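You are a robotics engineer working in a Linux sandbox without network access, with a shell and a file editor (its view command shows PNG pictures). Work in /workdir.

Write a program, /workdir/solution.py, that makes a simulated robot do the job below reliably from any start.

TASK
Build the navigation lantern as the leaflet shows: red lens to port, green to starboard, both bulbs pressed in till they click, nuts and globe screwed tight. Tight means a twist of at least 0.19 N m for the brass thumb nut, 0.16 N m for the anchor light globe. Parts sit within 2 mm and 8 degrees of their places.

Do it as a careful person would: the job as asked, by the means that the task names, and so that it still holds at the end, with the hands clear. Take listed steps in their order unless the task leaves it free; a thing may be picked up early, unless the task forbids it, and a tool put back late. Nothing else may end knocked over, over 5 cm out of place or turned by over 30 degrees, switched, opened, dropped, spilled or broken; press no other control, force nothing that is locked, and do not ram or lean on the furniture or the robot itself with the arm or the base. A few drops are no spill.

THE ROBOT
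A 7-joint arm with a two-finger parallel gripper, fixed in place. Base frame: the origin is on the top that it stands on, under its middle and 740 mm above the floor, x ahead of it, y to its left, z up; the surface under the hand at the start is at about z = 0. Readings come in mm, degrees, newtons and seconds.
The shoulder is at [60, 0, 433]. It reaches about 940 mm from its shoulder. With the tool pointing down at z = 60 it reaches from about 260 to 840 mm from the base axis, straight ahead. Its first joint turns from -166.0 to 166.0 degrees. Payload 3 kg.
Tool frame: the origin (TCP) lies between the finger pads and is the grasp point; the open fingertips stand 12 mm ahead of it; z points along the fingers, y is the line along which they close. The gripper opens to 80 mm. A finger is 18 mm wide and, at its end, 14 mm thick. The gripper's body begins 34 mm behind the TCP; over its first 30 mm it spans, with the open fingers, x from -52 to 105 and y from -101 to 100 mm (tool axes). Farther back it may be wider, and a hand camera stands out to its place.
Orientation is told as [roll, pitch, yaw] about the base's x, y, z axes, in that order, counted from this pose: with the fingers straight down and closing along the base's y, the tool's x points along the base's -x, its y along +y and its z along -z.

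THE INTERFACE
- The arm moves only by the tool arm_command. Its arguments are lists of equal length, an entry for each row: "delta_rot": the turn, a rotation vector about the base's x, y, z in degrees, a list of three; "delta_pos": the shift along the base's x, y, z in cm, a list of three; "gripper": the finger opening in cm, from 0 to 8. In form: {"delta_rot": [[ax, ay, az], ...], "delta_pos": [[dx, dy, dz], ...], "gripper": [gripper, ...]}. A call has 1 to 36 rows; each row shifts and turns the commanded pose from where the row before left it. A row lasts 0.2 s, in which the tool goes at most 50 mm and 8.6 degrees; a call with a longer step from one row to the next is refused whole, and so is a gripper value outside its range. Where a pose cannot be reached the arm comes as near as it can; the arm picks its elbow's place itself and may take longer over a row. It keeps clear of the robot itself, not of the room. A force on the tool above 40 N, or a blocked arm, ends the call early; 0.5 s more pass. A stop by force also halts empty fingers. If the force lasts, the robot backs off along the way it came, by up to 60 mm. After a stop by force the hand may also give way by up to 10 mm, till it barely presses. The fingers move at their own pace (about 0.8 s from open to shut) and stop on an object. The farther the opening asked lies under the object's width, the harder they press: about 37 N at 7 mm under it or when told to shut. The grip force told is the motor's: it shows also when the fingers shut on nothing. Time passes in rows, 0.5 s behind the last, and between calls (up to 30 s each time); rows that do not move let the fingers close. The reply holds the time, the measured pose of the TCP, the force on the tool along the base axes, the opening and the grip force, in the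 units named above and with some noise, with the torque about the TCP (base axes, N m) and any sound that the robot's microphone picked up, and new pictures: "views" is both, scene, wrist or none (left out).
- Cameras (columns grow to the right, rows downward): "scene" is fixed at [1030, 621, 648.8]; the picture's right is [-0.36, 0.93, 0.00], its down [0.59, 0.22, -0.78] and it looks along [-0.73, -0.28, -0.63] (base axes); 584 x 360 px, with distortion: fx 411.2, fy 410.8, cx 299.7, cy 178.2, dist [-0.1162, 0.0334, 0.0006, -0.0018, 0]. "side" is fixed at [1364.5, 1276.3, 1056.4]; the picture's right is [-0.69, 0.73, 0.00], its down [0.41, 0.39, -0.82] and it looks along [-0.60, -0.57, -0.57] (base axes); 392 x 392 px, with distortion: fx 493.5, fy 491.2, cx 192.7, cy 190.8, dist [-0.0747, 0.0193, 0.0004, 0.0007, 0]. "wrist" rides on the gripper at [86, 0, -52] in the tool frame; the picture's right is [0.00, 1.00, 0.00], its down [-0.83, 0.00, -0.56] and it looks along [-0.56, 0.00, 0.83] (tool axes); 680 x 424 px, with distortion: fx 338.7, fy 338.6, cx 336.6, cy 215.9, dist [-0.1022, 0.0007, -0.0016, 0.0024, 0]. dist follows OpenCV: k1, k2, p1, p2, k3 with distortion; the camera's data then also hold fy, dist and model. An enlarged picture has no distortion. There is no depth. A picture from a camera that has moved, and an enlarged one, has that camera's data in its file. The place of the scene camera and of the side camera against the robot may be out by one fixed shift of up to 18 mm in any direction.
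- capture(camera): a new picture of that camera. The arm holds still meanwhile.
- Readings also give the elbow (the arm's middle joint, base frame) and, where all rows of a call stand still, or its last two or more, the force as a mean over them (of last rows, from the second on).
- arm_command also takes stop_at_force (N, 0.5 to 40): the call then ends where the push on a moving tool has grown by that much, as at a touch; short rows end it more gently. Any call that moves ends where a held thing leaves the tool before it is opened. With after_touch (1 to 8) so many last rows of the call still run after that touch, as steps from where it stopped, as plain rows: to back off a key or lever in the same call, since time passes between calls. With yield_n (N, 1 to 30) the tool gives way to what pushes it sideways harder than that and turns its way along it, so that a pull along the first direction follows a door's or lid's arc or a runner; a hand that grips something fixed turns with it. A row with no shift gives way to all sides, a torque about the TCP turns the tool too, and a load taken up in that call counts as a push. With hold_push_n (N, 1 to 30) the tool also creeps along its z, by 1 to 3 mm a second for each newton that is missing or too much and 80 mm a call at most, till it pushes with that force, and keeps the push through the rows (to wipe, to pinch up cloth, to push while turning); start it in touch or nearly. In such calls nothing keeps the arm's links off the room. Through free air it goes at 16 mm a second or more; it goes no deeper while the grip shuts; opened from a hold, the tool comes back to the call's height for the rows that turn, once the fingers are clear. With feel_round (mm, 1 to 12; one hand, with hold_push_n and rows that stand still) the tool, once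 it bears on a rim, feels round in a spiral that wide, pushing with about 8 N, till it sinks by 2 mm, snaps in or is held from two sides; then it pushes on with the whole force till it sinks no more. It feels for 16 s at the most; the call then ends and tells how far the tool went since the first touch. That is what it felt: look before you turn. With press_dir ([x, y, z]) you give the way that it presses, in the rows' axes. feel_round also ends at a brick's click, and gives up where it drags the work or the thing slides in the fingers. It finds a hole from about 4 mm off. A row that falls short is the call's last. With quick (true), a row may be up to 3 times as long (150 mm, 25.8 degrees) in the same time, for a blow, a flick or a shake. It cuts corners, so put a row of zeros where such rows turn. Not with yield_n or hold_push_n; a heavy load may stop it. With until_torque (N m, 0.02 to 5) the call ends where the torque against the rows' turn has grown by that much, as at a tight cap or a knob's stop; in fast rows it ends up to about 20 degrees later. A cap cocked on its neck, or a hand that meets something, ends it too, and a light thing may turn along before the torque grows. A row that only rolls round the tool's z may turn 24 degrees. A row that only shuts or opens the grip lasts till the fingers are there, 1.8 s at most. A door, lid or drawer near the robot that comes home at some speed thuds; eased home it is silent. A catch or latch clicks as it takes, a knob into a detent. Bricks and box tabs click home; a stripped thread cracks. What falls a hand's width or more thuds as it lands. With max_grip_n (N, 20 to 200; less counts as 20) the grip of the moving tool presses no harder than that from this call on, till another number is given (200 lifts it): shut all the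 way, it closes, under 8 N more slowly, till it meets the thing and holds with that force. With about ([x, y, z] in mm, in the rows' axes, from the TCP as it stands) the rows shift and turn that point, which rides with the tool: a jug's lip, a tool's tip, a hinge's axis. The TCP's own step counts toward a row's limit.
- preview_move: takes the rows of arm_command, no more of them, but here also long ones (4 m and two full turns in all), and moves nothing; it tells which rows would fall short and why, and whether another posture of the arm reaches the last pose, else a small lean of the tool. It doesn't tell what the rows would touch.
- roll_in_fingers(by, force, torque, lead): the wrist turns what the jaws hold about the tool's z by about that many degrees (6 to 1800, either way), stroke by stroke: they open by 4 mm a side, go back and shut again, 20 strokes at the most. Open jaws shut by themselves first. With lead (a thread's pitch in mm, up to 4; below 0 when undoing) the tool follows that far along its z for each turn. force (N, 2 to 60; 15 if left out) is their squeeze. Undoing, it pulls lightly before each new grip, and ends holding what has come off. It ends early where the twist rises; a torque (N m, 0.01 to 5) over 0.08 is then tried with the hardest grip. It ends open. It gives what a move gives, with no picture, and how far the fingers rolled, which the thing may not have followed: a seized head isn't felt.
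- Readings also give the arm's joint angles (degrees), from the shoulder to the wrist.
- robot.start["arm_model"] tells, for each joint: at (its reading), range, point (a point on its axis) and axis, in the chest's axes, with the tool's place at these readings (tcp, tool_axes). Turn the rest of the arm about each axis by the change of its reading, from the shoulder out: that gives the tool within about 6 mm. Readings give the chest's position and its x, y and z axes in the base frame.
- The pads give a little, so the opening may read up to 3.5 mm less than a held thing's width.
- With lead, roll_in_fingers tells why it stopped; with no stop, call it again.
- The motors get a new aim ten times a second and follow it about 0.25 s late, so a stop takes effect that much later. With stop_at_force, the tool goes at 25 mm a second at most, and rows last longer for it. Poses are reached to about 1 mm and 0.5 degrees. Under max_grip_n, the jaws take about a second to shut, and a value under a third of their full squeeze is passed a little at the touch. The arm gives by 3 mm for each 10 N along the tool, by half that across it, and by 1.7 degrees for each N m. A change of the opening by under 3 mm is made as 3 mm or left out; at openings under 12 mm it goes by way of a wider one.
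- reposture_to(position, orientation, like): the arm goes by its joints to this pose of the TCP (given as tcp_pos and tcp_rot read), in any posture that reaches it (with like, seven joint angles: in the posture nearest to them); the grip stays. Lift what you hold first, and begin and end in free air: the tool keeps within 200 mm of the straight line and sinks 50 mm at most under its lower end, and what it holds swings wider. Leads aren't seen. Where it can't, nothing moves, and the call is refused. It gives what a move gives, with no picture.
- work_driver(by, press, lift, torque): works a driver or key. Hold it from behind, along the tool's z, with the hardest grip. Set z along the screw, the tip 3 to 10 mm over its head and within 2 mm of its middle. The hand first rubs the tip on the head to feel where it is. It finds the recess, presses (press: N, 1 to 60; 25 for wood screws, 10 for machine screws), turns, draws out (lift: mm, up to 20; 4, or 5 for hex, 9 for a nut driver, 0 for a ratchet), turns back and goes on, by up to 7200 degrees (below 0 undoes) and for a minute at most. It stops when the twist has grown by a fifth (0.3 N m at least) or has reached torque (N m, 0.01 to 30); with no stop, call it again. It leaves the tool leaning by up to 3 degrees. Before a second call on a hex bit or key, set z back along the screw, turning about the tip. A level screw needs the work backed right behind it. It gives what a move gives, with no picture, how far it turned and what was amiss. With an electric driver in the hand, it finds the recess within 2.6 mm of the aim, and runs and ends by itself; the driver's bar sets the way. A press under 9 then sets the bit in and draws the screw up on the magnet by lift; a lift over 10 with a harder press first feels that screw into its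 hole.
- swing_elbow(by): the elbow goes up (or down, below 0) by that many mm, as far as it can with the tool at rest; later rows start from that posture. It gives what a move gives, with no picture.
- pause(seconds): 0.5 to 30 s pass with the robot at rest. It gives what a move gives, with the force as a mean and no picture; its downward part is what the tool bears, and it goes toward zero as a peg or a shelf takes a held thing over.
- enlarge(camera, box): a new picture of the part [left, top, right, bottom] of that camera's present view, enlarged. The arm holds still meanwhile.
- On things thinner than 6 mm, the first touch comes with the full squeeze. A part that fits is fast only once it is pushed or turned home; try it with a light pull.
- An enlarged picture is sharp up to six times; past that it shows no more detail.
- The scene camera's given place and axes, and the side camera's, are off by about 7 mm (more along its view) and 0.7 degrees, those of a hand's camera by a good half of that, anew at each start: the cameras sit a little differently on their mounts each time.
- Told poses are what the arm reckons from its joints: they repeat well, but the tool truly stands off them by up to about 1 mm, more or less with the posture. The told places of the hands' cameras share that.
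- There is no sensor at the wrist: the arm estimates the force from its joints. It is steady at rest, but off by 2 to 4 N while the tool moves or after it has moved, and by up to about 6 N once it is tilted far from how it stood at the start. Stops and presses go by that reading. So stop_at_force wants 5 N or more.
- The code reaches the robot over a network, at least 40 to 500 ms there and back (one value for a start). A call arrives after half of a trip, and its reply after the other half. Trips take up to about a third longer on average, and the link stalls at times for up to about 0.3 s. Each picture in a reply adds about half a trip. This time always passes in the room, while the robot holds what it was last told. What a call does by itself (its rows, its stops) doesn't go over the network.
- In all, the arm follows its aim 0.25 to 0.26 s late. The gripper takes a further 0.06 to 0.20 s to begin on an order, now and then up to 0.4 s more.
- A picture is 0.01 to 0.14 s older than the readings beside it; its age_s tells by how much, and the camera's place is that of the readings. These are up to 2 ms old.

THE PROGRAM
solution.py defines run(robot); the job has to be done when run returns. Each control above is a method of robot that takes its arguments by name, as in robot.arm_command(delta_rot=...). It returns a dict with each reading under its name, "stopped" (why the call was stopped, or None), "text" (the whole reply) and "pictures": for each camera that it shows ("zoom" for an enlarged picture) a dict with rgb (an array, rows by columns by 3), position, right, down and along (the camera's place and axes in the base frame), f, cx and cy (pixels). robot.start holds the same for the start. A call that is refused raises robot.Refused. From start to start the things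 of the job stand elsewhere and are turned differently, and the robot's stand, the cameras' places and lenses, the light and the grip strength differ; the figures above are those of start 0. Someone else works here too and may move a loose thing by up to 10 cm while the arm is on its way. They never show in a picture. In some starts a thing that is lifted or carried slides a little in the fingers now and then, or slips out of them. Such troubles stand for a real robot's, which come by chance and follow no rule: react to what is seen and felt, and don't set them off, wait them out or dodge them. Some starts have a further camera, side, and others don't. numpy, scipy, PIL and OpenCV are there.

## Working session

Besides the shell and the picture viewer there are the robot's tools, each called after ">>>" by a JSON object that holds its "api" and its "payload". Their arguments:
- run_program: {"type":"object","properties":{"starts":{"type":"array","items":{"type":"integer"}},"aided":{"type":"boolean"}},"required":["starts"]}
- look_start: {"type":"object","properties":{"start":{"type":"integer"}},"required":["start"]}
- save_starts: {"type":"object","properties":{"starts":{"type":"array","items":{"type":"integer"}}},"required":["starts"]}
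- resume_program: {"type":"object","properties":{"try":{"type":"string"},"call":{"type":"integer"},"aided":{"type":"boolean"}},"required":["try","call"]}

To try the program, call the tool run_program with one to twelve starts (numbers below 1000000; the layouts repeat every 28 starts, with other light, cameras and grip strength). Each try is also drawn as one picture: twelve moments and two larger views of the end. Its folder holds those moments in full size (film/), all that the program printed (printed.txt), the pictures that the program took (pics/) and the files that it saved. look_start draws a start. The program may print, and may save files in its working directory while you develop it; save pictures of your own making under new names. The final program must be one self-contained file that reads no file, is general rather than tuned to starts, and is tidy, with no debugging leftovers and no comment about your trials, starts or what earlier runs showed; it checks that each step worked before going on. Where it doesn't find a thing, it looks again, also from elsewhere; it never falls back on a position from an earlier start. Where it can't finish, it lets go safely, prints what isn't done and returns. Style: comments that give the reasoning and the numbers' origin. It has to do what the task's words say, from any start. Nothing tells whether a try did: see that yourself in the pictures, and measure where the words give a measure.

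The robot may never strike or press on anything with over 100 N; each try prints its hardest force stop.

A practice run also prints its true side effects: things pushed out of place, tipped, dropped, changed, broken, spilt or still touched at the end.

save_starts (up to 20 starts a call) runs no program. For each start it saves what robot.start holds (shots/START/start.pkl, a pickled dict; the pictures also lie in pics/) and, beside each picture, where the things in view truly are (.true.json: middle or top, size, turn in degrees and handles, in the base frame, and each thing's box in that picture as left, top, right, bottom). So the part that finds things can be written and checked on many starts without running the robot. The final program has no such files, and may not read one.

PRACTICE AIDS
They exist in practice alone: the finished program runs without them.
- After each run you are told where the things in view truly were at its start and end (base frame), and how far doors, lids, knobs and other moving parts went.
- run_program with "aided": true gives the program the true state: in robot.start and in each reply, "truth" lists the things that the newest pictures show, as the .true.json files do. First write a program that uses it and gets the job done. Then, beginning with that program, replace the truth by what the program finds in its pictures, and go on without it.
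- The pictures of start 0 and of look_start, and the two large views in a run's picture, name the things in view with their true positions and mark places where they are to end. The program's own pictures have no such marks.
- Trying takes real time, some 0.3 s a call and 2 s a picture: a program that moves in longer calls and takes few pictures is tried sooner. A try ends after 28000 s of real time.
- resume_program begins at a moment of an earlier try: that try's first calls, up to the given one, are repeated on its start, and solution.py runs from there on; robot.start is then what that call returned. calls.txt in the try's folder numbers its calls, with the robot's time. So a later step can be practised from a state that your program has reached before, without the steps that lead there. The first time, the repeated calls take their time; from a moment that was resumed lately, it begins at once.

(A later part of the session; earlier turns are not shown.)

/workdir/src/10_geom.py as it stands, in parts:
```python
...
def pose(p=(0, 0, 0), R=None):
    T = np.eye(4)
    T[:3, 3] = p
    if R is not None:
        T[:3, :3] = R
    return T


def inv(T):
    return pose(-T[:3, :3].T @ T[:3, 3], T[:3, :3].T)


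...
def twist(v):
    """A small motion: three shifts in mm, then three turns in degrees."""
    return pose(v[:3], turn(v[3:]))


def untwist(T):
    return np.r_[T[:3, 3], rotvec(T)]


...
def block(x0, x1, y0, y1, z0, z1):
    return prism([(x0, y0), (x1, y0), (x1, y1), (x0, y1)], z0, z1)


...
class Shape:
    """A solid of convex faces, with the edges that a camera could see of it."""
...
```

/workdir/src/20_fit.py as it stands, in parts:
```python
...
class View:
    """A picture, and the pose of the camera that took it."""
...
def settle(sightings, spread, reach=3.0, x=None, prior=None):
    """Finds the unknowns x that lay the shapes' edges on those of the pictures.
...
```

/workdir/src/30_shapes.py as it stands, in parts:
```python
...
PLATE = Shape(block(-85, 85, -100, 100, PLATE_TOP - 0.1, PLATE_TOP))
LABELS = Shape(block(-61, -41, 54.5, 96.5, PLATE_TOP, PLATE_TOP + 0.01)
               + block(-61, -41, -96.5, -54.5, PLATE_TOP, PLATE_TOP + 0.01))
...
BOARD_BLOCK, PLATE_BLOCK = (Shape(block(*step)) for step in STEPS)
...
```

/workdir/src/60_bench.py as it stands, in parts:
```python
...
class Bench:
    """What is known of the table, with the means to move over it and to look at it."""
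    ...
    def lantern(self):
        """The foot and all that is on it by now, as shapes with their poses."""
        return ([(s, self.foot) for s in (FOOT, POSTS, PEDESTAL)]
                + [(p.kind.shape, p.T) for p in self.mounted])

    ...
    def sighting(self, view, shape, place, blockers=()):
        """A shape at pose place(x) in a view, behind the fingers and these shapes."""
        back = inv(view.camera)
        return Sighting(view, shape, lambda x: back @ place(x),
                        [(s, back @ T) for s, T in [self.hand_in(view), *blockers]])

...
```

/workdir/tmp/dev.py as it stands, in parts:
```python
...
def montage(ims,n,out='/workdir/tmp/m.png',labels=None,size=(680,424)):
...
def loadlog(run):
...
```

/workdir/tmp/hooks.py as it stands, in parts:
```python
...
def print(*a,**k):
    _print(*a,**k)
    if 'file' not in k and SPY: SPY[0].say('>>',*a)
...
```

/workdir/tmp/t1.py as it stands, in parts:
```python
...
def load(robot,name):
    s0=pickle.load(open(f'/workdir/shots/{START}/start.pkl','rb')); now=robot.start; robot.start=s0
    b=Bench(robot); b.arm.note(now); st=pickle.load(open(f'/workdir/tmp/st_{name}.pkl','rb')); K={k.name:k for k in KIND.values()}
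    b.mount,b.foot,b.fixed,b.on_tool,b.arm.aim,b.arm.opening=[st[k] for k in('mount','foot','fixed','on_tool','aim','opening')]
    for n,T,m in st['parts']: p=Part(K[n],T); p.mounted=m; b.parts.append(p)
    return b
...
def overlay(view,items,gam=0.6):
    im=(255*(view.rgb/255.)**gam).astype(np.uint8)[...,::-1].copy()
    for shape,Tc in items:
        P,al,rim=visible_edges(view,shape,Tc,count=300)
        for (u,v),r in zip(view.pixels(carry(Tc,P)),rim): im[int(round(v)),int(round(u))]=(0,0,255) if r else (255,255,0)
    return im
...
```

```bash
cd /workdir && cat > tr <<'EOF'
#!/bin/bash
# tr RUN [from to] : compact trace
f=$(ls -d /workdir/runs/*$1 | tail -1)/trace.txt
sed -e 's/stopped in row \([0-9]*\): the force on the tool changed by as much as was asked.*/STOP@\1/' -e 's/the commanded pose.*//' -e 's/arm_command //' -e 's/reposture_to {[^}]*}/JUMP/' -e 's/ M\[[^]]*\]//' -e 's/enlarge {camera: wrist,box: \([^}]*\)}.*/LOOK \1/' -e 's/mean force: \[[^]]*\]//' -e 's/,r: \[-\?0.0,-\?0.0,-\?0.0\]//' $f | awk -v a=${2:-0} -v b=${3:-99999} '/^[0-9]/{n=$1} n>=a && n<=b' | cut -c1-${W:-230}
EOF
chmod +x tr; mv tr trc; ./trc 023_start0
```

```text
1 {n: 1,d: [0.0,0.0,30.0],g: 80.0} -> t9 p[203.6,442.9,305.0] r[0.0,-0.1,-0.1] F[0.3,-0.1,-0.7] w80.0 g0.0  
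2 JUMP -> t11 p[338.0,300.9,419.9] r[-0.1,15.1,-60.0] F[-0.5,2.2,-1.5] w80.0 g0.1  
3 LOOK [0,0,680,424]
4 JUMP -> t17 p[404.1,241.2,198.1] r[-0.1,34.1,-75.0] F[-1.4,1.9,-1.0] w80.0 g0.0  
5 LOOK [0,0,680,424]
6 JUMP -> t21 p[361.9,253.4,158.9] r[0.2,0.0,45.2] F[0.9,-0.2,-0.6] w80.0 g0.0  
7 LOOK [0,0,680,424]
8 JUMP -> t26 p[422.8,252.7,159.2] r[-0.1,-0.1,135.3] F[-0.1,-0.1,-1.0] w80.0 g0.1  
9 LOOK [0,0,680,424]
10 JUMP -> t28 p[423.7,253.1,158.9] r[-0.1,-0.1,135.2] F[0.2,-0.3,-1.4] w80.0 g0.2  
11 LOOK [0,0,680,424]
12 JUMP -> t32 p[711.8,325.9,249.8] r[0.1,15.0,179.8] F[1.0,0.1,0.1] w80.0 g0.1  
13 LOOK [0,0,680,424]
14 JUMP -> t36 p[144.1,388.1,235.8] r[20.2,15.0,-165.0] F[1.4,0.3,-0.6] w80.0 g0.0  
15 LOOK [0,0,680,424]
   # notice 3.4s ['deck r0 [197.2,232.1,17.0] s0.7', 'globe r0 [12.4,361.6,33.3] s0.7', 'small bulb r1 [236.2,325.5,17.5] s0.8', 'nut r0 [91.1,407.4,15.5] s0.8', 'nut r0 [260.5,381.1,15.7] s0.8', 'nut r0 [166.6,343.6,15.6] s0.8'] 
   # notice 2.9s ['green lens r0 [498.4,437.3,30.9] s0.6', 'stern lens r0 [700.5,299.3,31.6] s0.8', 'red lens r0 [690.5,366.3,31.3] s0.8'] gone []
   # notice 3.5s ['green lens r0 [498.0,444.9,31.0] s0.8', 'screen r0 [319.6,419.9,31.4] s0.7', 'screen r0 [545.7,284.4,30.8] s1.2', 'large bulb r1 [428.4,162.5,21.1] s1.2'] gone ['green lens']
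   # notice 0.2s [] gone []
   # notice 0.2s [] gone []
   # notice 0.6s [] gone []
   # DONE 0 find the lantern's foot and its parts t36 real 58
   # STATE 1 call 15
16 JUMP -> t52 p[418.2,142.4,126.8] r[0.1,-0.1,59.7] F[-0.9,-0.4,-1.4] w80.0 g0.0  
17 LOOK [87,50,630,389]
   # notice 1.2s ['large bulb r1 [425.9,161.7,21.1] s2.0'] gone ['large bulb']
   # plan 0.5s large bulb cost 5.7 final False w40 o52 T0 tilt 15>0 to [626.1,251.5,20.9] r1
18 {n: 1,d: [0.0,0.0,30.0],g: 80.0} -> t56 p[418.6,142.3,156.8] r[0.0,-0.2,59.8] F[0.5,-0.4,-0.8] w80.0 g0.1  
19 JUMP -> t60 p[426.0,162.1,158.9] r[0.1,15.1,-87.7] F[0.0,-0.3,-0.4] w80.0 g0.1  
20 {n: 3,d: [0.0,0.0,-75.0],g: 80.0} -> t61 p[425.9,161.5,84.3] r[0.1,15.1,-87.6] F[-0.7,0.6,-2.0] w80.0 g0.2  
21 LOOK [180,155,486,346]
   # notice 0.8s ['large bulb r1 [453.5,174.1,22.0] s4.8'] gone ['large bulb']
   # >> Trouble: the large bulb is no longer as it was seen
22 {n: 4,d: [0.0,0.0,60.0],g: 80.0} -> t65 p[425.7,161.5,144.2] r[0.0,15.1,-87.6] F[-0.3,2.1,-2.8] w80.0 g0.1  
23 JUMP -> t66 p[452.1,168.0,129.3] r[0.0,15.1,-89.7] F[-1.3,1.9,-1.6] w80.0 g0.0  
24 LOOK [67,19,607,356]
   # notice 1.6s ['large bulb r1 [453.6,173.5,21.7] s2.0'] gone ['large bulb']
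   # plan 0.5s large bulb cost 4.4 final False w40 o52 T0 tilt 15>0 to [626.1,251.5,20.9] r1
25 JUMP -> t71 p[453.5,173.7,84.0] r[0.0,15.1,-81.6] F[-0.7,1.0,-0.3] w80.0 g0.1  
26 LOOK [180,158,484,347]
   # notice 1.2s ['large bulb r1 [453.7,173.8,22.0] s4.8'] gone ['large bulb']
27 {n: 1,d: [0.0,0.0,0.0],g: 52.0} -> t74 p[453.6,173.6,84.3] r[0.1,15.1,-81.6] F[-0.6,1.1,-0.2] w51.8 g0.0  
28 {n: 14,d: [0.1,0.2,-59.6],r: [-0.0,0.1,-0.2],g: 52.0,stop_at_force: 8} -> t78 p[453.5,174.1,24.1] r[0.1,15.1,-81.6] F[-0.6,0.4,-2.1] w51.8 g0.0  
29 {n: 1,d: [0.0,0.0,0.0],g: 0.0,max_grip_n: 30} -> t80 p[453.5,174.1,24.1] r[0.1,15.1,-81.6] F[-0.6,0.4,-2.2] w39.7 g28.6  
30 {n: 4,d: [0.0,0.0,60.0],g: 0.0} -> t82 p[452.9,173.3,84.5] r[0.1,15.1,-81.6] F[0.4,1.1,-1.1] w39.7 g28.7  
31 LOOK [190,249,470,424]
   # inhand large bulb 0.99 [-0.5  0.9 -0.3  0.5 -0.5 -0.2] w 39.7
32 JUMP -> t85 p[635.9,234.1,84.0] r[0.0,0.0,29.9] F[-0.7,-1.5,-1.6] w39.7 g28.8  
33 {n: 1,d: [0.0,0.0,-30.0],g: 0.0} -> t87 p[635.5,234.2,53.3] r[0.0,0.0,29.9] F[-0.6,0.3,-2.1] w39.7 g28.2  
34 LOOK [184,245,470,424]
   # inhand large bulb 0.89 [ 0.  -0.  -0.   0.1 -0.7  0.1] w 39.7
35 {n: 13,d: [0.0,0.0,-34.0],g: 0.0,stop_at_force: 6} -> t91 p[635.7,234.5,23.8] r[0.0,0.0,29.9] F[-1.1,0.2,-1.6] w39.7 g28.9 STOP@13
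36 {n: 1,d: [0.0,0.0,0.0],g: 47.7} -> t93 p[635.6,234.5,23.7] r[0.0,0.0,29.9] F[-1.3,0.1,-1.9] w47.7 g0.0  
37 {n: 4,d: [0.0,0.0,60.0],g: 47.7} -> t95 p[635.1,234.1,83.0] r[0.0,0.0,29.9] F[-1.1,-0.7,-2.3] w47.7 g0.0  
38 JUMP -> t96 p[617.1,222.2,125.9] r[0.0,-0.1,29.9] F[0.6,-0.8,-1.2] w47.7 g0.1  
39 {n: 1,d: [0.0,0.0,0.0],g: 80.0} -> t98 p[617.5,222.3,126.0] r[0.0,0.0,29.9] F[0.3,-0.8,-1.3] w79.7 g0.1  
40 LOOK [44,52,586,390]
   # notice 2.7s ['stern lens r0 [697.7,300.3,31.9] s1.5', 'screen r0 [544.1,279.0,31.4] s2.1', 'large bulb r1 [647.3,241.4,21.5] s1.8'] gone ['stern lens', 'screen', 'large bulb']
   # plan 0.4s large bulb cost 7.5 final False w24 o36 T0 tilt 45>45 to [676.3,225.0,9.0] r0
41 JUMP -> t104 p[654.0,230.4,85.2] r[-0.5,45.1,-60.5] F[-2.7,2.9,-2.4] w79.7 g0.1  
42 LOOK [193,217,476,394]
   # notice 1.1s ['large bulb r1 [648.3,241.4,21.4] s4.7'] gone ['large bulb']
43 {n: 1,d: [0.0,0.0,0.0],g: 36.0} -> t108 p[653.8,230.2,85.1] r[-0.3,45.0,-60.2] F[-2.5,2.9,-2.4] w36.2 g0.0  
44 {n: 16,d: [0.9,-0.0,-60.1],r: [-0.0,-0.0,-0.3],g: 36.0,stop_at_force: 8} -> t112 p[654.2,230.3,24.0] r[-0.2,45.0,-60.7] F[-1.4,1.6,-1.2] w36.2 g0.0  
45 {n: 1,d: [0.0,0.0,0.0],g: 0.0,max_grip_n: 30} -> t114 p[654.2,230.3,24.2] r[-0.2,45.0,-60.7] F[-1.4,1.7,-1.2] w23.0 g27.3  
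46 {n: 4,d: [0.0,0.0,60.0],g: 0.0} -> t116 p[654.1,229.8,84.4] r[-0.3,45.0,-60.7] F[-2.7,2.5,-1.6] w23.0 g27.2  
47 LOOK [202,237,466,402]
   # inhand large bulb 0.99 [ 0.8  0.6 -0.8  0.1 -0.7 -2. ] w 23.0
48 {n: 1,d: [0.0,0.0,15.0],g: 0.0} -> t118 p[653.9,230.1,99.6] r[-0.3,45.0,-60.7] F[-1.5,2.5,-1.4] w23.0 g27.3  
49 JUMP -> t124 p[677.5,221.0,101.9] r[-0.3,-44.8,100.0] F[-2.4,3.4,-1.8] w23.0 g27.3  
50 {n: 1,d: [0.0,0.0,-30.0],g: 0.0} -> t125 p[677.2,221.5,72.1] r[-0.2,-45.2,100.1] F[-0.3,3.6,-1.8] w23.0 g27.0  
51 LOOK [175,225,484,417]
   # inhand large bulb 0.96 [-0.1  0.   0.1  0.1 -0.   0.1] w 23.0
52 {n: 13,d: [0.5,1.0,-34.0],r: [-1.0,1.3,-1.2],g: 0.0,stop_at_force: 6} -> t129 p[677.4,222.5,41.7] r[2.3,-44.2,97.3] F[-1.6,0.8,-1.6] w23.0 g27.3 STOP@12
53 {n: 1,d: [0.0,0.0,0.0],g: 31.0} -> t131 p[677.4,222.5,41.6] r[2.3,-44.2,97.3] F[-1.3,1.2,-2.2] w31.0 g0.1  
54 {n: 4,d: [0.0,0.0,60.0],g: 31.0} -> t132 p[676.6,222.3,101.8] r[2.3,-44.2,97.3] F[-1.5,2.1,-2.8] w31.0 g0.0  
55 JUMP -> t135 p[683.7,203.5,134.2] r[0.1,0.0,105.1] F[0.2,0.5,-2.0] w31.0 g0.1  
56 {n: 1,d: [0.0,0.0,0.0],g: 80.0} -> t137 p[683.4,203.5,134.2] r[0.2,0.0,105.1] F[0.2,0.8,-1.5] w80.0 g0.0  
57 LOOK [32,26,616,391]
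   # notice 1.4s ['red lens r0 [688.4,368.1,30.7] s1.1', 'large bulb r0 [677.0,225.2,29.6] s1.7'] gone ['red lens', 'large bulb']
   # plan 0.2s large bulb cost 1.3 final True w24 o36 T0 tilt 0>0 to [395.1,279.5,44.6] r0
58 JUMP -> t142 p[677.0,224.8,102.7] r[0.0,0.0,61.0] F[-0.8,-0.4,-1.3] w80.0 g0.0  
59 LOOK [205,127,480,298]
   # notice 1.3s ['large bulb r0 [676.3,225.8,29.7] s5.4'] gone ['large bulb']
60 {n: 1,d: [0.0,0.0,0.0],g: 36.0} -> t146 p[677.1,224.8,102.9] r[0.0,0.0,61.1] F[-0.8,-0.1,-1.3] w35.8 g0.1  
61 {n: 15,d: [-0.7,0.5,-59.9],r: [0.0,-0.1,0.0],g: 36.0,stop_at_force: 8} -> t150 p[676.6,225.2,42.0] r[0.0,0.0,61.1] F[0.1,1.1,-0.4] w35.8 g0.1  
62 {n: 1,d: [0.0,0.0,0.0],g: 0.0,max_grip_n: 30} -> t151 p[676.7,225.3,42.2] r[0.0,0.0,61.1] F[0.2,1.1,-0.3] w23.4 g29.3  
63 {n: 4,d: [0.0,0.0,60.0],g: 0.0} -> t153 p[676.8,226.0,102.9] r[0.0,0.0,61.1] F[-0.7,0.5,-2.0] w23.4 g30.1  
64 LOOK [215,267,462,421]
   # inhand large bulb 0.87 [ 0.5  0.6 -0.1 -0.2 -0.1 -0.2] w 23.4
65 {n: 2,d: [0.0,0.0,45.0],g: 0.0} -> t155 p[676.4,225.8,147.5] r[0.0,0.0,61.1] F[1.0,-1.2,-0.2] w23.4 g29.7  
66 JUMP -> t158 p[394.7,279.7,153.3] r[0.0,0.0,121.2] F[-0.7,0.5,-1.1] w23.0 g29.5  
67 LOOK [204,266,451,421]
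   # inhand large bulb 0.97 [ 0.1  0.  -0.   0.   0.1 -0. ] w 23.0
68 LOOK [0,0,680,424]
   # foot [-0.52  0.56 -0.33  0.18  0.03 -0.01]
69 {n: 1,d: [0.5,1.3,0.0],r: [0.1,-0.3,-0.3],g: 0.0} -> t161 p[395.6,281.0,153.0] r[-0.6,0.0,120.6] F[-1.4,1.1,-0.9] w23.0 g29.3  
70 {n: 12,d: [0.0,0.0,-59.4],g: 0.0,stop_at_force: 8} -> t164 p[396.2,280.6,92.6] r[-0.5,0.0,120.6] F[-0.7,1.0,-0.2] w23.0 g29.6  
71 {n: 3,d: [-0.3,0.1,0.0],g: 0.0} -> t166 p[395.3,280.7,92.8] r[-0.5,0.0,120.6] F[-1.0,2.0,-1.6] w23.0 g29.3  
72 {n: 3,d: [0.1,0.1,0.0],g: 0.0} -> t167 p[395.4,280.7,92.4] r[-0.5,0.0,120.6] F[-1.2,1.0,-1.7] w23.0 g29.6  
73 {n: 13,d: [0.0,0.0,-19.0],g: 0.0,stop_at_force: 8} -> t169 p[395.5,280.8,89.0] r[-0.5,0.0,120.6] F[-0.3,0.6,-1.0] w23.0 g29.2 STOP@5
74 {n: 2,d: [0.0,0.0,0.0],g: 0.0,hold_push_n: 8,feel_round: 2.5} -> t173 p[395.4,279.4,79.4] r[0.0,-0.1,120.6] F[-0.3,-0.2,2.6] w23.0 g29.1 stopped in row 2: it sank and bears again, or is held from two sides; 
   # put_in large bulb height 2.2 calls 7
75 {n: 13,d: [0.0,0.0,-12.4],g: 0.0,stop_at_force: 24,max_grip_n: 32} -> t176 p[395.2,279.4,78.3] r[-0.2,0.1,120.6] F[-1.1,1.8,0.1] w23.0 g29.2 STOP@11
76 {n: 1,d: [0.0,0.0,0.0],g: 31.4} -> t178 p[395.3,279.4,78.3] r[-0.2,0.0,120.6] F[-0.2,1.2,0.0] w31.0 g0.1  
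77 {n: 3,d: [0.0,0.0,45.0],g: 31.4} -> t180 p[395.1,279.2,123.0] r[-0.2,0.1,120.6] F[0.3,-0.6,-0.8] w31.0 g0.1  
78 LOOK [226,174,432,302]
   # sits large bulb 0.75 [-2.1  2.3  1.3  2.6  2.9  1.4]
   # DONE 1 press the large bulb in t180 real 278
   # STATE 2 call 78
79 {n: 1,d: [0.0,0.0,15.0],g: 31.4} -> t182 p[395.1,279.3,137.8] r[-0.2,0.1,120.6] F[1.1,0.1,-1.9] w31.0 g0.1  
80 JUMP -> t184 p[545.5,256.7,136.5] r[0.1,0.1,90.0] F[-0.9,0.1,-0.9] w31.0 g0.1  
81 {n: 1,d: [0.0,0.0,0.0],g: 80.0} -> t186 p[545.3,256.9,136.6] r[0.0,0.1,90.1] F[-0.8,0.1,-0.9] w79.4 g0.0  
82 LOOK [36,15,637,390]
   # notice 1.2s ['screen r0 [545.2,281.0,31.3] s1.7'] gone ['screen']
   # plan 0.1s screen cost 1.2 final True w5 o17 T0 tilt 0>0 to [424.2,292.3,44.6] r0
83 JUMP -> t191 p[542.8,281.5,105.1] r[-0.1,0.3,163.5] F[-0.5,-0.5,0.1] w79.4 g0.1  
84 LOOK [173,95,508,304]
   # notice 1.6s ['screen r0 [544.6,281.3,31.3] s4.4'] gone ['screen']
85 {n: 1,d: [0.0,0.0,0.0],g: 17.0} -> t196 p[542.9,281.5,105.1] r[-0.2,0.3,163.4] F[-0.5,-0.5,0.1] w16.6 g0.1  
86 {n: 14,d: [-0.5,0.2,-60.0],r: [-0.1,0.1,0.2],g: 17.0,stop_at_force: 8} -> t200 p[542.1,281.8,44.6] r[0.1,0.0,163.8] F[0.7,-0.3,-0.3] w16.6 g0.1  
87 {n: 1,d: [0.0,0.0,0.0],g: 0.0,max_grip_n: 30} -> t202 p[542.3,281.9,44.9] r[0.0,0.0,163.8] F[0.6,-0.3,-0.5] w5.1 g36.8  
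88 {n: 4,d: [0.0,0.0,60.0],g: 0.0} -> t204 p[541.4,281.7,105.1] r[0.0,0.0,163.7] F[0.0,0.4,-0.5] w5.1 g36.9  
89 LOOK [181,228,496,424]
   # inhand screen 0.98 [ 0.8  0.7 -1.   0.2 -1.3 -1.2] w 5.1
90 {n: 1,d: [0.0,0.0,15.0],g: 0.0} -> t206 p[541.6,281.8,119.8] r[0.1,0.0,163.7] F[-0.5,0.1,-0.6] w5.1 g37.1  
91 JUMP -> t208 p[421.0,291.2,171.5] r[0.3,-0.1,-156.4] F[0.4,1.7,-1.2] w5.1 g36.7  
92 LOOK [171,231,481,424]
   # inhand screen 0.96 [ 0.2 -0.  -0.2  0.  -0.1  0.1] w 5.1
93 LOOK [0,0,680,424]
   # foot [-0.74 -0.09  0.28 -0.1   0.16 -0.07]
94 {n: 1,d: [-1.0,0.7,0.0],r: [0.5,-1.3,-1.1],g: 0.0} -> t211 p[420.9,292.0,171.7] r[-0.2,1.4,-157.5] F[0.1,0.6,-1.6] w5.1 g36.5  
95 {n: 16,d: [0.0,0.0,-79.9],g: 0.0,stop_at_force: 8} -> t215 p[421.1,292.2,91.4] r[-0.2,1.4,-157.4] F[-0.9,0.6,-0.9] w5.1 g37.2  
96 {n: 3,d: [-0.1,-0.1,0.0],g: 0.0} -> t216 p[420.9,292.1,91.6] r[-0.2,1.4,-157.5] F[0.7,0.1,-0.3] w5.1 g36.5  
97 {n: 10,d: [0.0,0.0,-14.0],g: 0.0,stop_at_force: 8} -> t219 p[421.4,291.4,86.7] r[-0.2,1.4,-157.4] F[-0.1,0.2,-0.2] w5.1 g37.1 STOP@8
98 {n: 2,d: [0.0,0.0,0.0],g: 0.0,hold_push_n: 8,feel_round: 2.5} -> t223 p[420.9,290.7,80.8] r[-0.1,0.9,-157.5] F[0.0,-0.3,0.5] w5.1 g36.8 stopped in row 2: it sank and bears again, or is held from two sides; 
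   # put_in screen height 0.1 calls 6
99 {n: 1,d: [0.0,0.0,0.0],g: 13.1} -> t224 p[420.9,290.7,80.7] r[-0.1,0.9,-157.5] F[0.1,1.0,-0.9] w13.1 g0.0  
100 {n: 3,d: [0.0,0.0,45.0],g: 13.1} -> t226 p[421.2,290.2,126.1] r[-0.1,1.1,-157.5] F[0.4,0.0,-2.0] w13.1 g0.0  
101 LOOK [198,147,456,308]
   # sits screen 1.00 [0.5 0.4 2.7 0.2 1.6 0. ]
   # DONE 2 set the port screen in t226 real 372
   # STATE 3 call 101
   # >> reached 3 t226 real 372 calls 101
102 {n: 4,d: [0.0,0.0,60.0],g: 13.1} -> t229 p[420.5,290.3,185.8] r[-0.1,1.1,-157.6] F[-0.8,0.2,-1.6] w13.1 g0.0  
103 {n: 10,d: [0.0,0.0,150.0],g: 13.1} -> t232 p[420.5,290.5,336.1] r[0.0,1.1,-157.6] F[-1.3,0.4,-1.8] w13.1 g0.1  
```

```bash
cd /workdir && ./trc 023_start3 | grep -E "#|feel|STOP" | grep -v -E "notice|STATE" | cut -c1-200; cat > tmp/cal3.py <<'EOF'
exec(open('/workdir/tmp/dev.py').read())
class R_: pass
def views_of(run):
    L=loadlog(run); r=R_(); r.start=L[0][2]; b=Bench(r); d=sorted(glob.glob('/workdir/runs/*'+run))[-1]
    st=pickle.load(open(d+'/state01.pkl','rb')); b.mount,b.foot=st['mount'],st['foot']; V={}
    for i,e in enumerate(L):
        if e[0]=='enlarge': v=View(e[2]['pictures']['zoom'],w); v.camera=v.told@b.mount; v.tool=v.told@inv(b.on_tool); V[i]=v
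        elif e[2] and 'width' in e[2]: w=e[2]['width']
    return b,V
if __name__=='__main__':
  for run in sys.argv[1:]:
    b,V=views_of(run); print(run,'mount',untwist(b.mount),'foot',untwist(b.foot))
    for i,v in V.items():
        if v.f[0]>345: continue
        S=[b.sighting(v,s,lambda x:b.foot@twist(x),b.lantern()) for s in (PLATE,LABELS)]
        x=settle(S,[5,5,5,2,2,2],3); F=b.foot@twist(x)
        e=untwist(inv(v.camera)@b.foot@inv(F)@v.camera)
        print(i,'foot',x,'cam corr',e,[s.seen for s in S],'%.0f'%np.linalg.norm((v.camera-b.foot)[:3,3]))
EOF
python tmp/cal3.py 023_start0 023_start3
```

```text
   # DONE 0 find the lantern's foot and its parts t37 real 64
   # plan 0.7s large bulb cost 4.6 final False w24 o36 T0 tilt 15>15 to [219.7,-585.9,20.6] r1
   # inhand large bulb 0.96 [-0.  -0.4 -0.9 -0.   0.1  0.1] w 22.9
   # inhand large bulb 0.99 [-0.1 -0.   0.1  0.   0.1  0. ] w 22.9
29 {n: 13,d: [0.0,0.0,-34.0],g: 0.0,stop_at_force: 6} -> t82 p[186.5,-586.6,23.5] r[0.0,15.1,0.2] F[1.3,0.2,-0.1] w22.9 g27.3 STOP@13
   # plan 0.5s large bulb cost 7.6 final False w24 o36 T0 tilt 30>60 to [199.7,-585.9,8.6] r0
   # inhand large bulb 1.00 [ 0.2 -0.4 -0.   0.  -0.4 -0. ] w 22.9
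   # inhand large bulb 1.00 [-0.   0.   0.1  0.   0.3 -0.1] w 22.9
46 {n: 13,d: [-0.2,-0.3,-34.1],r: [0.0,-0.1,-0.1],g: 0.0,stop_at_force: 6} -> t116 p[195.9,-584.8,42.9] r[-0.2,59.9,159.8] F[-1.0,1.6,4.7] w22.9 g27.4 STOP@11
   # plan 0.2s large bulb cost 1.3 final True w24 o36 T0 tilt 0>0 to [319.6,-205.9,44.1] r0
   # inhand large bulb 0.93 [ 0.9 -0.4 -0.1 -0.  -0.1 -0.8] w 23.6
   # inhand large bulb 0.99 [ 0.2 -0.  -0.1  0.   0.1 -0.9] w 23.6
   # foot [-0.02 -0.1  -0.31  0.21 -0.07  0.01]
64 {n: 13,d: [0.0,0.0,-19.0],g: 0.0,stop_at_force: 8} -> t146 p[320.9,-206.5,88.4] r[0.1,-0.1,-31.7] F[-1.3,-0.7,-0.5] w23.2 g27.6 STOP@5
65 {n: 2,d: [0.0,0.0,0.0],g: 0.0,hold_push_n: 8,feel_round: 2.5} -> t149 p[320.4,-205.5,78.2] r[0.0,-0.2,-31.6] F[-0.3,0.6,1.2] w23.2 g26.9 stopped in row 2: it sank and bears again, or is held from t
   # put_in large bulb height 1.6 calls 5
   # sits large bulb 0.87 [ 0.   0.3  1.4 -0.4  0.8  2.6]
   # DONE 1 press the large bulb in t151 real 228
   # plan 0.3s screen cost 5.1 final False w27 o39 T0 tilt 15>15 to [379.6,44.1,7.7] r0
   # inhand screen 0.98 [ 1.1 -0.6 -1.3 -0.1 -0.5  0. ] w 27.3
   # inhand screen 0.97 [ 0.3  0.  -0.2 -0.  -0.2 -0.1] w 27.3
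83 {n: 15,d: [-0.2,1.1,-35.8],r: [-0.7,0.1,-0.1],g: 0.0,stop_at_force: 6} -> t180 p[379.6,45.7,42.9] r[0.1,15.6,70.1] F[-1.3,0.4,1.2] w27.3 g26.9 STOP@13
   # plan 0.1s screen cost 2.2 final True w5 o17 T0 tilt 0>0 to [307.5,-176.5,44.0] r0
   # inhand screen 0.97 [ 0.2 -0.4 -0.7 -0.1 -1.1 -0.1] w 5.0
   # inhand screen 0.99 [-0.  -0.   0.   0.   0.   0.1] w 5.0
   # foot [-0.    0.26 -0.03  0.09 -0.    0.03]
101 {n: 10,d: [0.0,0.0,-14.0],g: 0.0,stop_at_force: 8} -> t209 p[309.2,-179.1,81.4] r[-0.2,1.0,-67.6] F[0.6,0.0,0.5] w5.0 g27.1 STOP@9
   # put_in screen height 1.1 calls 4
   # sits screen 0.96 [ 0.3 -0.3  2.9 -0.3  1.5  0. ]
   # DONE 2 set the port screen in t211 real 336
   # >> reached 3 t211 real 336 calls 104
023_start0 mount [-0.46  0.18  1.09 -0.45  0.38 -0.89] foot [395.19 279.53  -0.43   0.05  -0.07 -88.89]
3 foot [ 0.44  0.33  0.1  -0.3  -0.43 -0.14] cam corr [-4.43  1.36  0.47  0.22  0.49  0.03] [514, 520] 507
5 foot [ 0.06 -0.2  -0.5   0.42 -0.58 -0.09] cam corr [ 1.48  3.38 -0.48  0.67 -0.25 -0.09] [514, 520] 289
7 foot [ 0.09 -0.48  0.1  -0.09 -0.34 -0.08] cam corr [-1.09 -1.04  0.21 -0.31  0.19  0.04] [509, 375] 246
9 foot [ 0.04  0.1   0.1   0.25 -0.02 -0.03] cam corr [-0.62 -0.79  0.08 -0.19  0.15  0.07] [509, 375] 244
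11 foot [-0.13  0.07  0.21  0.25 -0.   -0.02] cam corr [-0.54 -0.93  0.09 -0.18  0.16  0.08] [509, 376] 244
13 foot [ 0.14  8.58  6.63  0.79  0.31 -0.32] cam corr [-3.91  0.22 12.91 -0.78  0.4  -0.2 ] [484, 496] 505
15 foot [ 0.18  0.28 -0.3  -0.96  0.36 -0.11] cam corr [-3.74  4.09  4.25  0.87  0.43  0.35] [242, 278] 385
57 foot [ 1.78  1.55  0.66  0.22  0.75 -0.96] cam corr [-4.18  7.19  4.7   0.67  0.88 -0.56] [127, 43] 395
68 foot [-0.5   0.51 -0.3   0.28  0.01 -0.04] cam corr [-0.25 -0.47 -0.45 -0.13  0.23  0.11] [458, 352] 221
82 foot [-1.03 -1.99 -4.28 -0.26 -0.05  0.25] cam corr [-0.62  1.22 -5.07 -0.05 -0.36  0.06] [364, 292] 264
93 foot [-0.76 -0.07  0.29 -0.1   0.28 -0.07] cam corr [-0.56 -0.04  0.36 -0.02  0.28  0.11] [497, 520] 250
023_start3 mount [-3.17  3.05  0.41  0.06  0.26 -0.07] foot [ 319.65 -205.94   -0.94   -0.09   -0.01    0.01]
3 foot [ 0.14 -0.22 -0.34 -0.12 -0.31  0.  ] cam corr [-1.45  2.4   0.04  0.27  0.19  0.07] [516, 520] 505
5 foot [ 0.01 -0.05 -0.17  0.33 -0.52 -0.01] cam corr [-0.63  3.05 -0.15  0.6   0.13 -0.01] [514, 520] 288
7 foot [ 0.1   0.03  0.09 -0.04 -0.13 -0.07] cam corr [-0.4  -0.44  0.06 -0.1   0.12 -0.  ] [508, 374] 242
9 foot [-0.04 -0.01 -0.06 -0.01 -0.15 -0.07] cam corr [-0.65 -0.36 -0.09 -0.09  0.14  0.01] [509, 376] 245
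11 foot [ 0.27  0.1   0.46  0.23 -0.09  0.03] cam corr [-0.42 -1.    0.46 -0.23  0.06  0.08] [509, 379] 244
13 foot [ 0.44  0.77  1.02 -0.09 -0.16  0.26] cam corr [ 2.4   1.19  0.28  0.14 -0.24  0.16] [378, 283] 480
15 foot [-0.16  0.3  -0.47 -0.03  0.2  -0.  ] cam corr [ 0.45  1.07 -0.24  0.2  -0.03 -0.01] [510, 446] 427
61 foot [-0.03 -0.13 -0.27  0.33 -0.06  0.02] cam corr [ 1.29 -0.3  -0.35 -0.11 -0.27 -0.17] [443, 520] 222
98 foot [-0.02  0.3   0.04  0.2   0.08  0.03] cam corr [-0.01 -0.74  0.06 -0.22 -0.02  0.02] [478, 520] 251
```

```bash
cd /workdir && cat > tmp/cal4.py <<'EOF'
exec(open('/workdir/tmp/cal3.py').read().split("if __name__")[0])
b,V=views_of('023_start0'); ims=[]
for i in (5,7,68,93):
    v=V[i]; ims.append(overlay(v,[(PLATE_BLOCK,inv(v.camera)@b.foot),(LABELS,inv(v.camera)@b.foot)],gam=1,up=2)[0:640,200:1150])
montage(ims,2,size=(950,640))
EOF
python tmp/cal4.py
```

```text
(no output)
```

View /workdir/tmp/m.png

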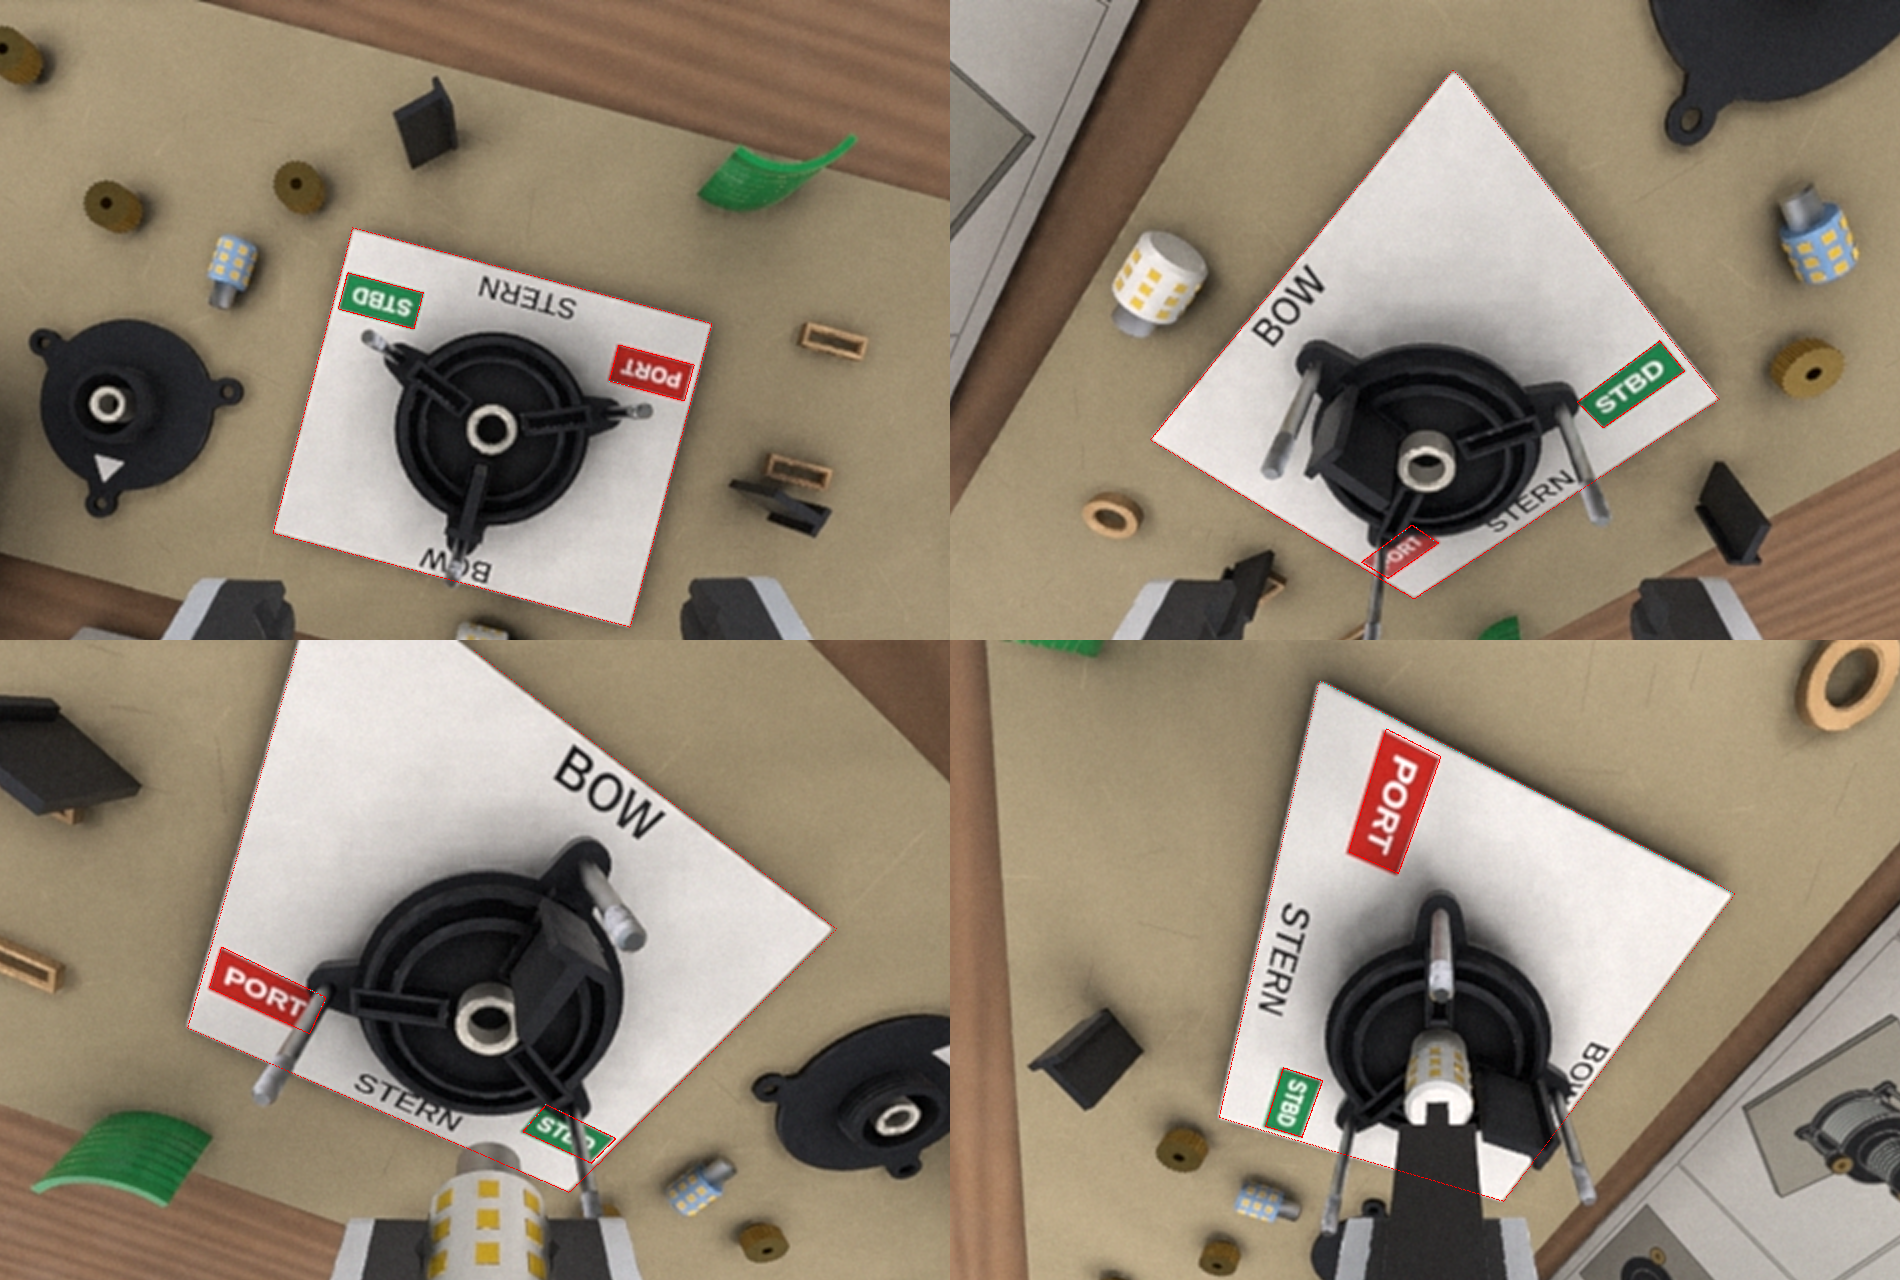

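```bash
cd /workdir && cat > tmp/cal5.py <<'EOF'
exec(open('/workdir/tmp/cal3.py').read().split("if __name__")[0])
ims=[]
F=Shape(block(-9,9,40,54,-6,12)+block(-9,9,-54,-40,-6,12))
for run,i in (('023_start0',7),('023_start3',7)):
    b,V=views_of(run); v=V[i]; im=overlay(v,[(F,inv(v.camera)@v.tool)],gam=.7,up=4)
    ims+= [im[1100:1696,500:1200],im[1100:1696,1550:2250]]
montage(ims,2,size=(700,596))
EOF
python tmp/cal5.py
```

```text
(no output)
```

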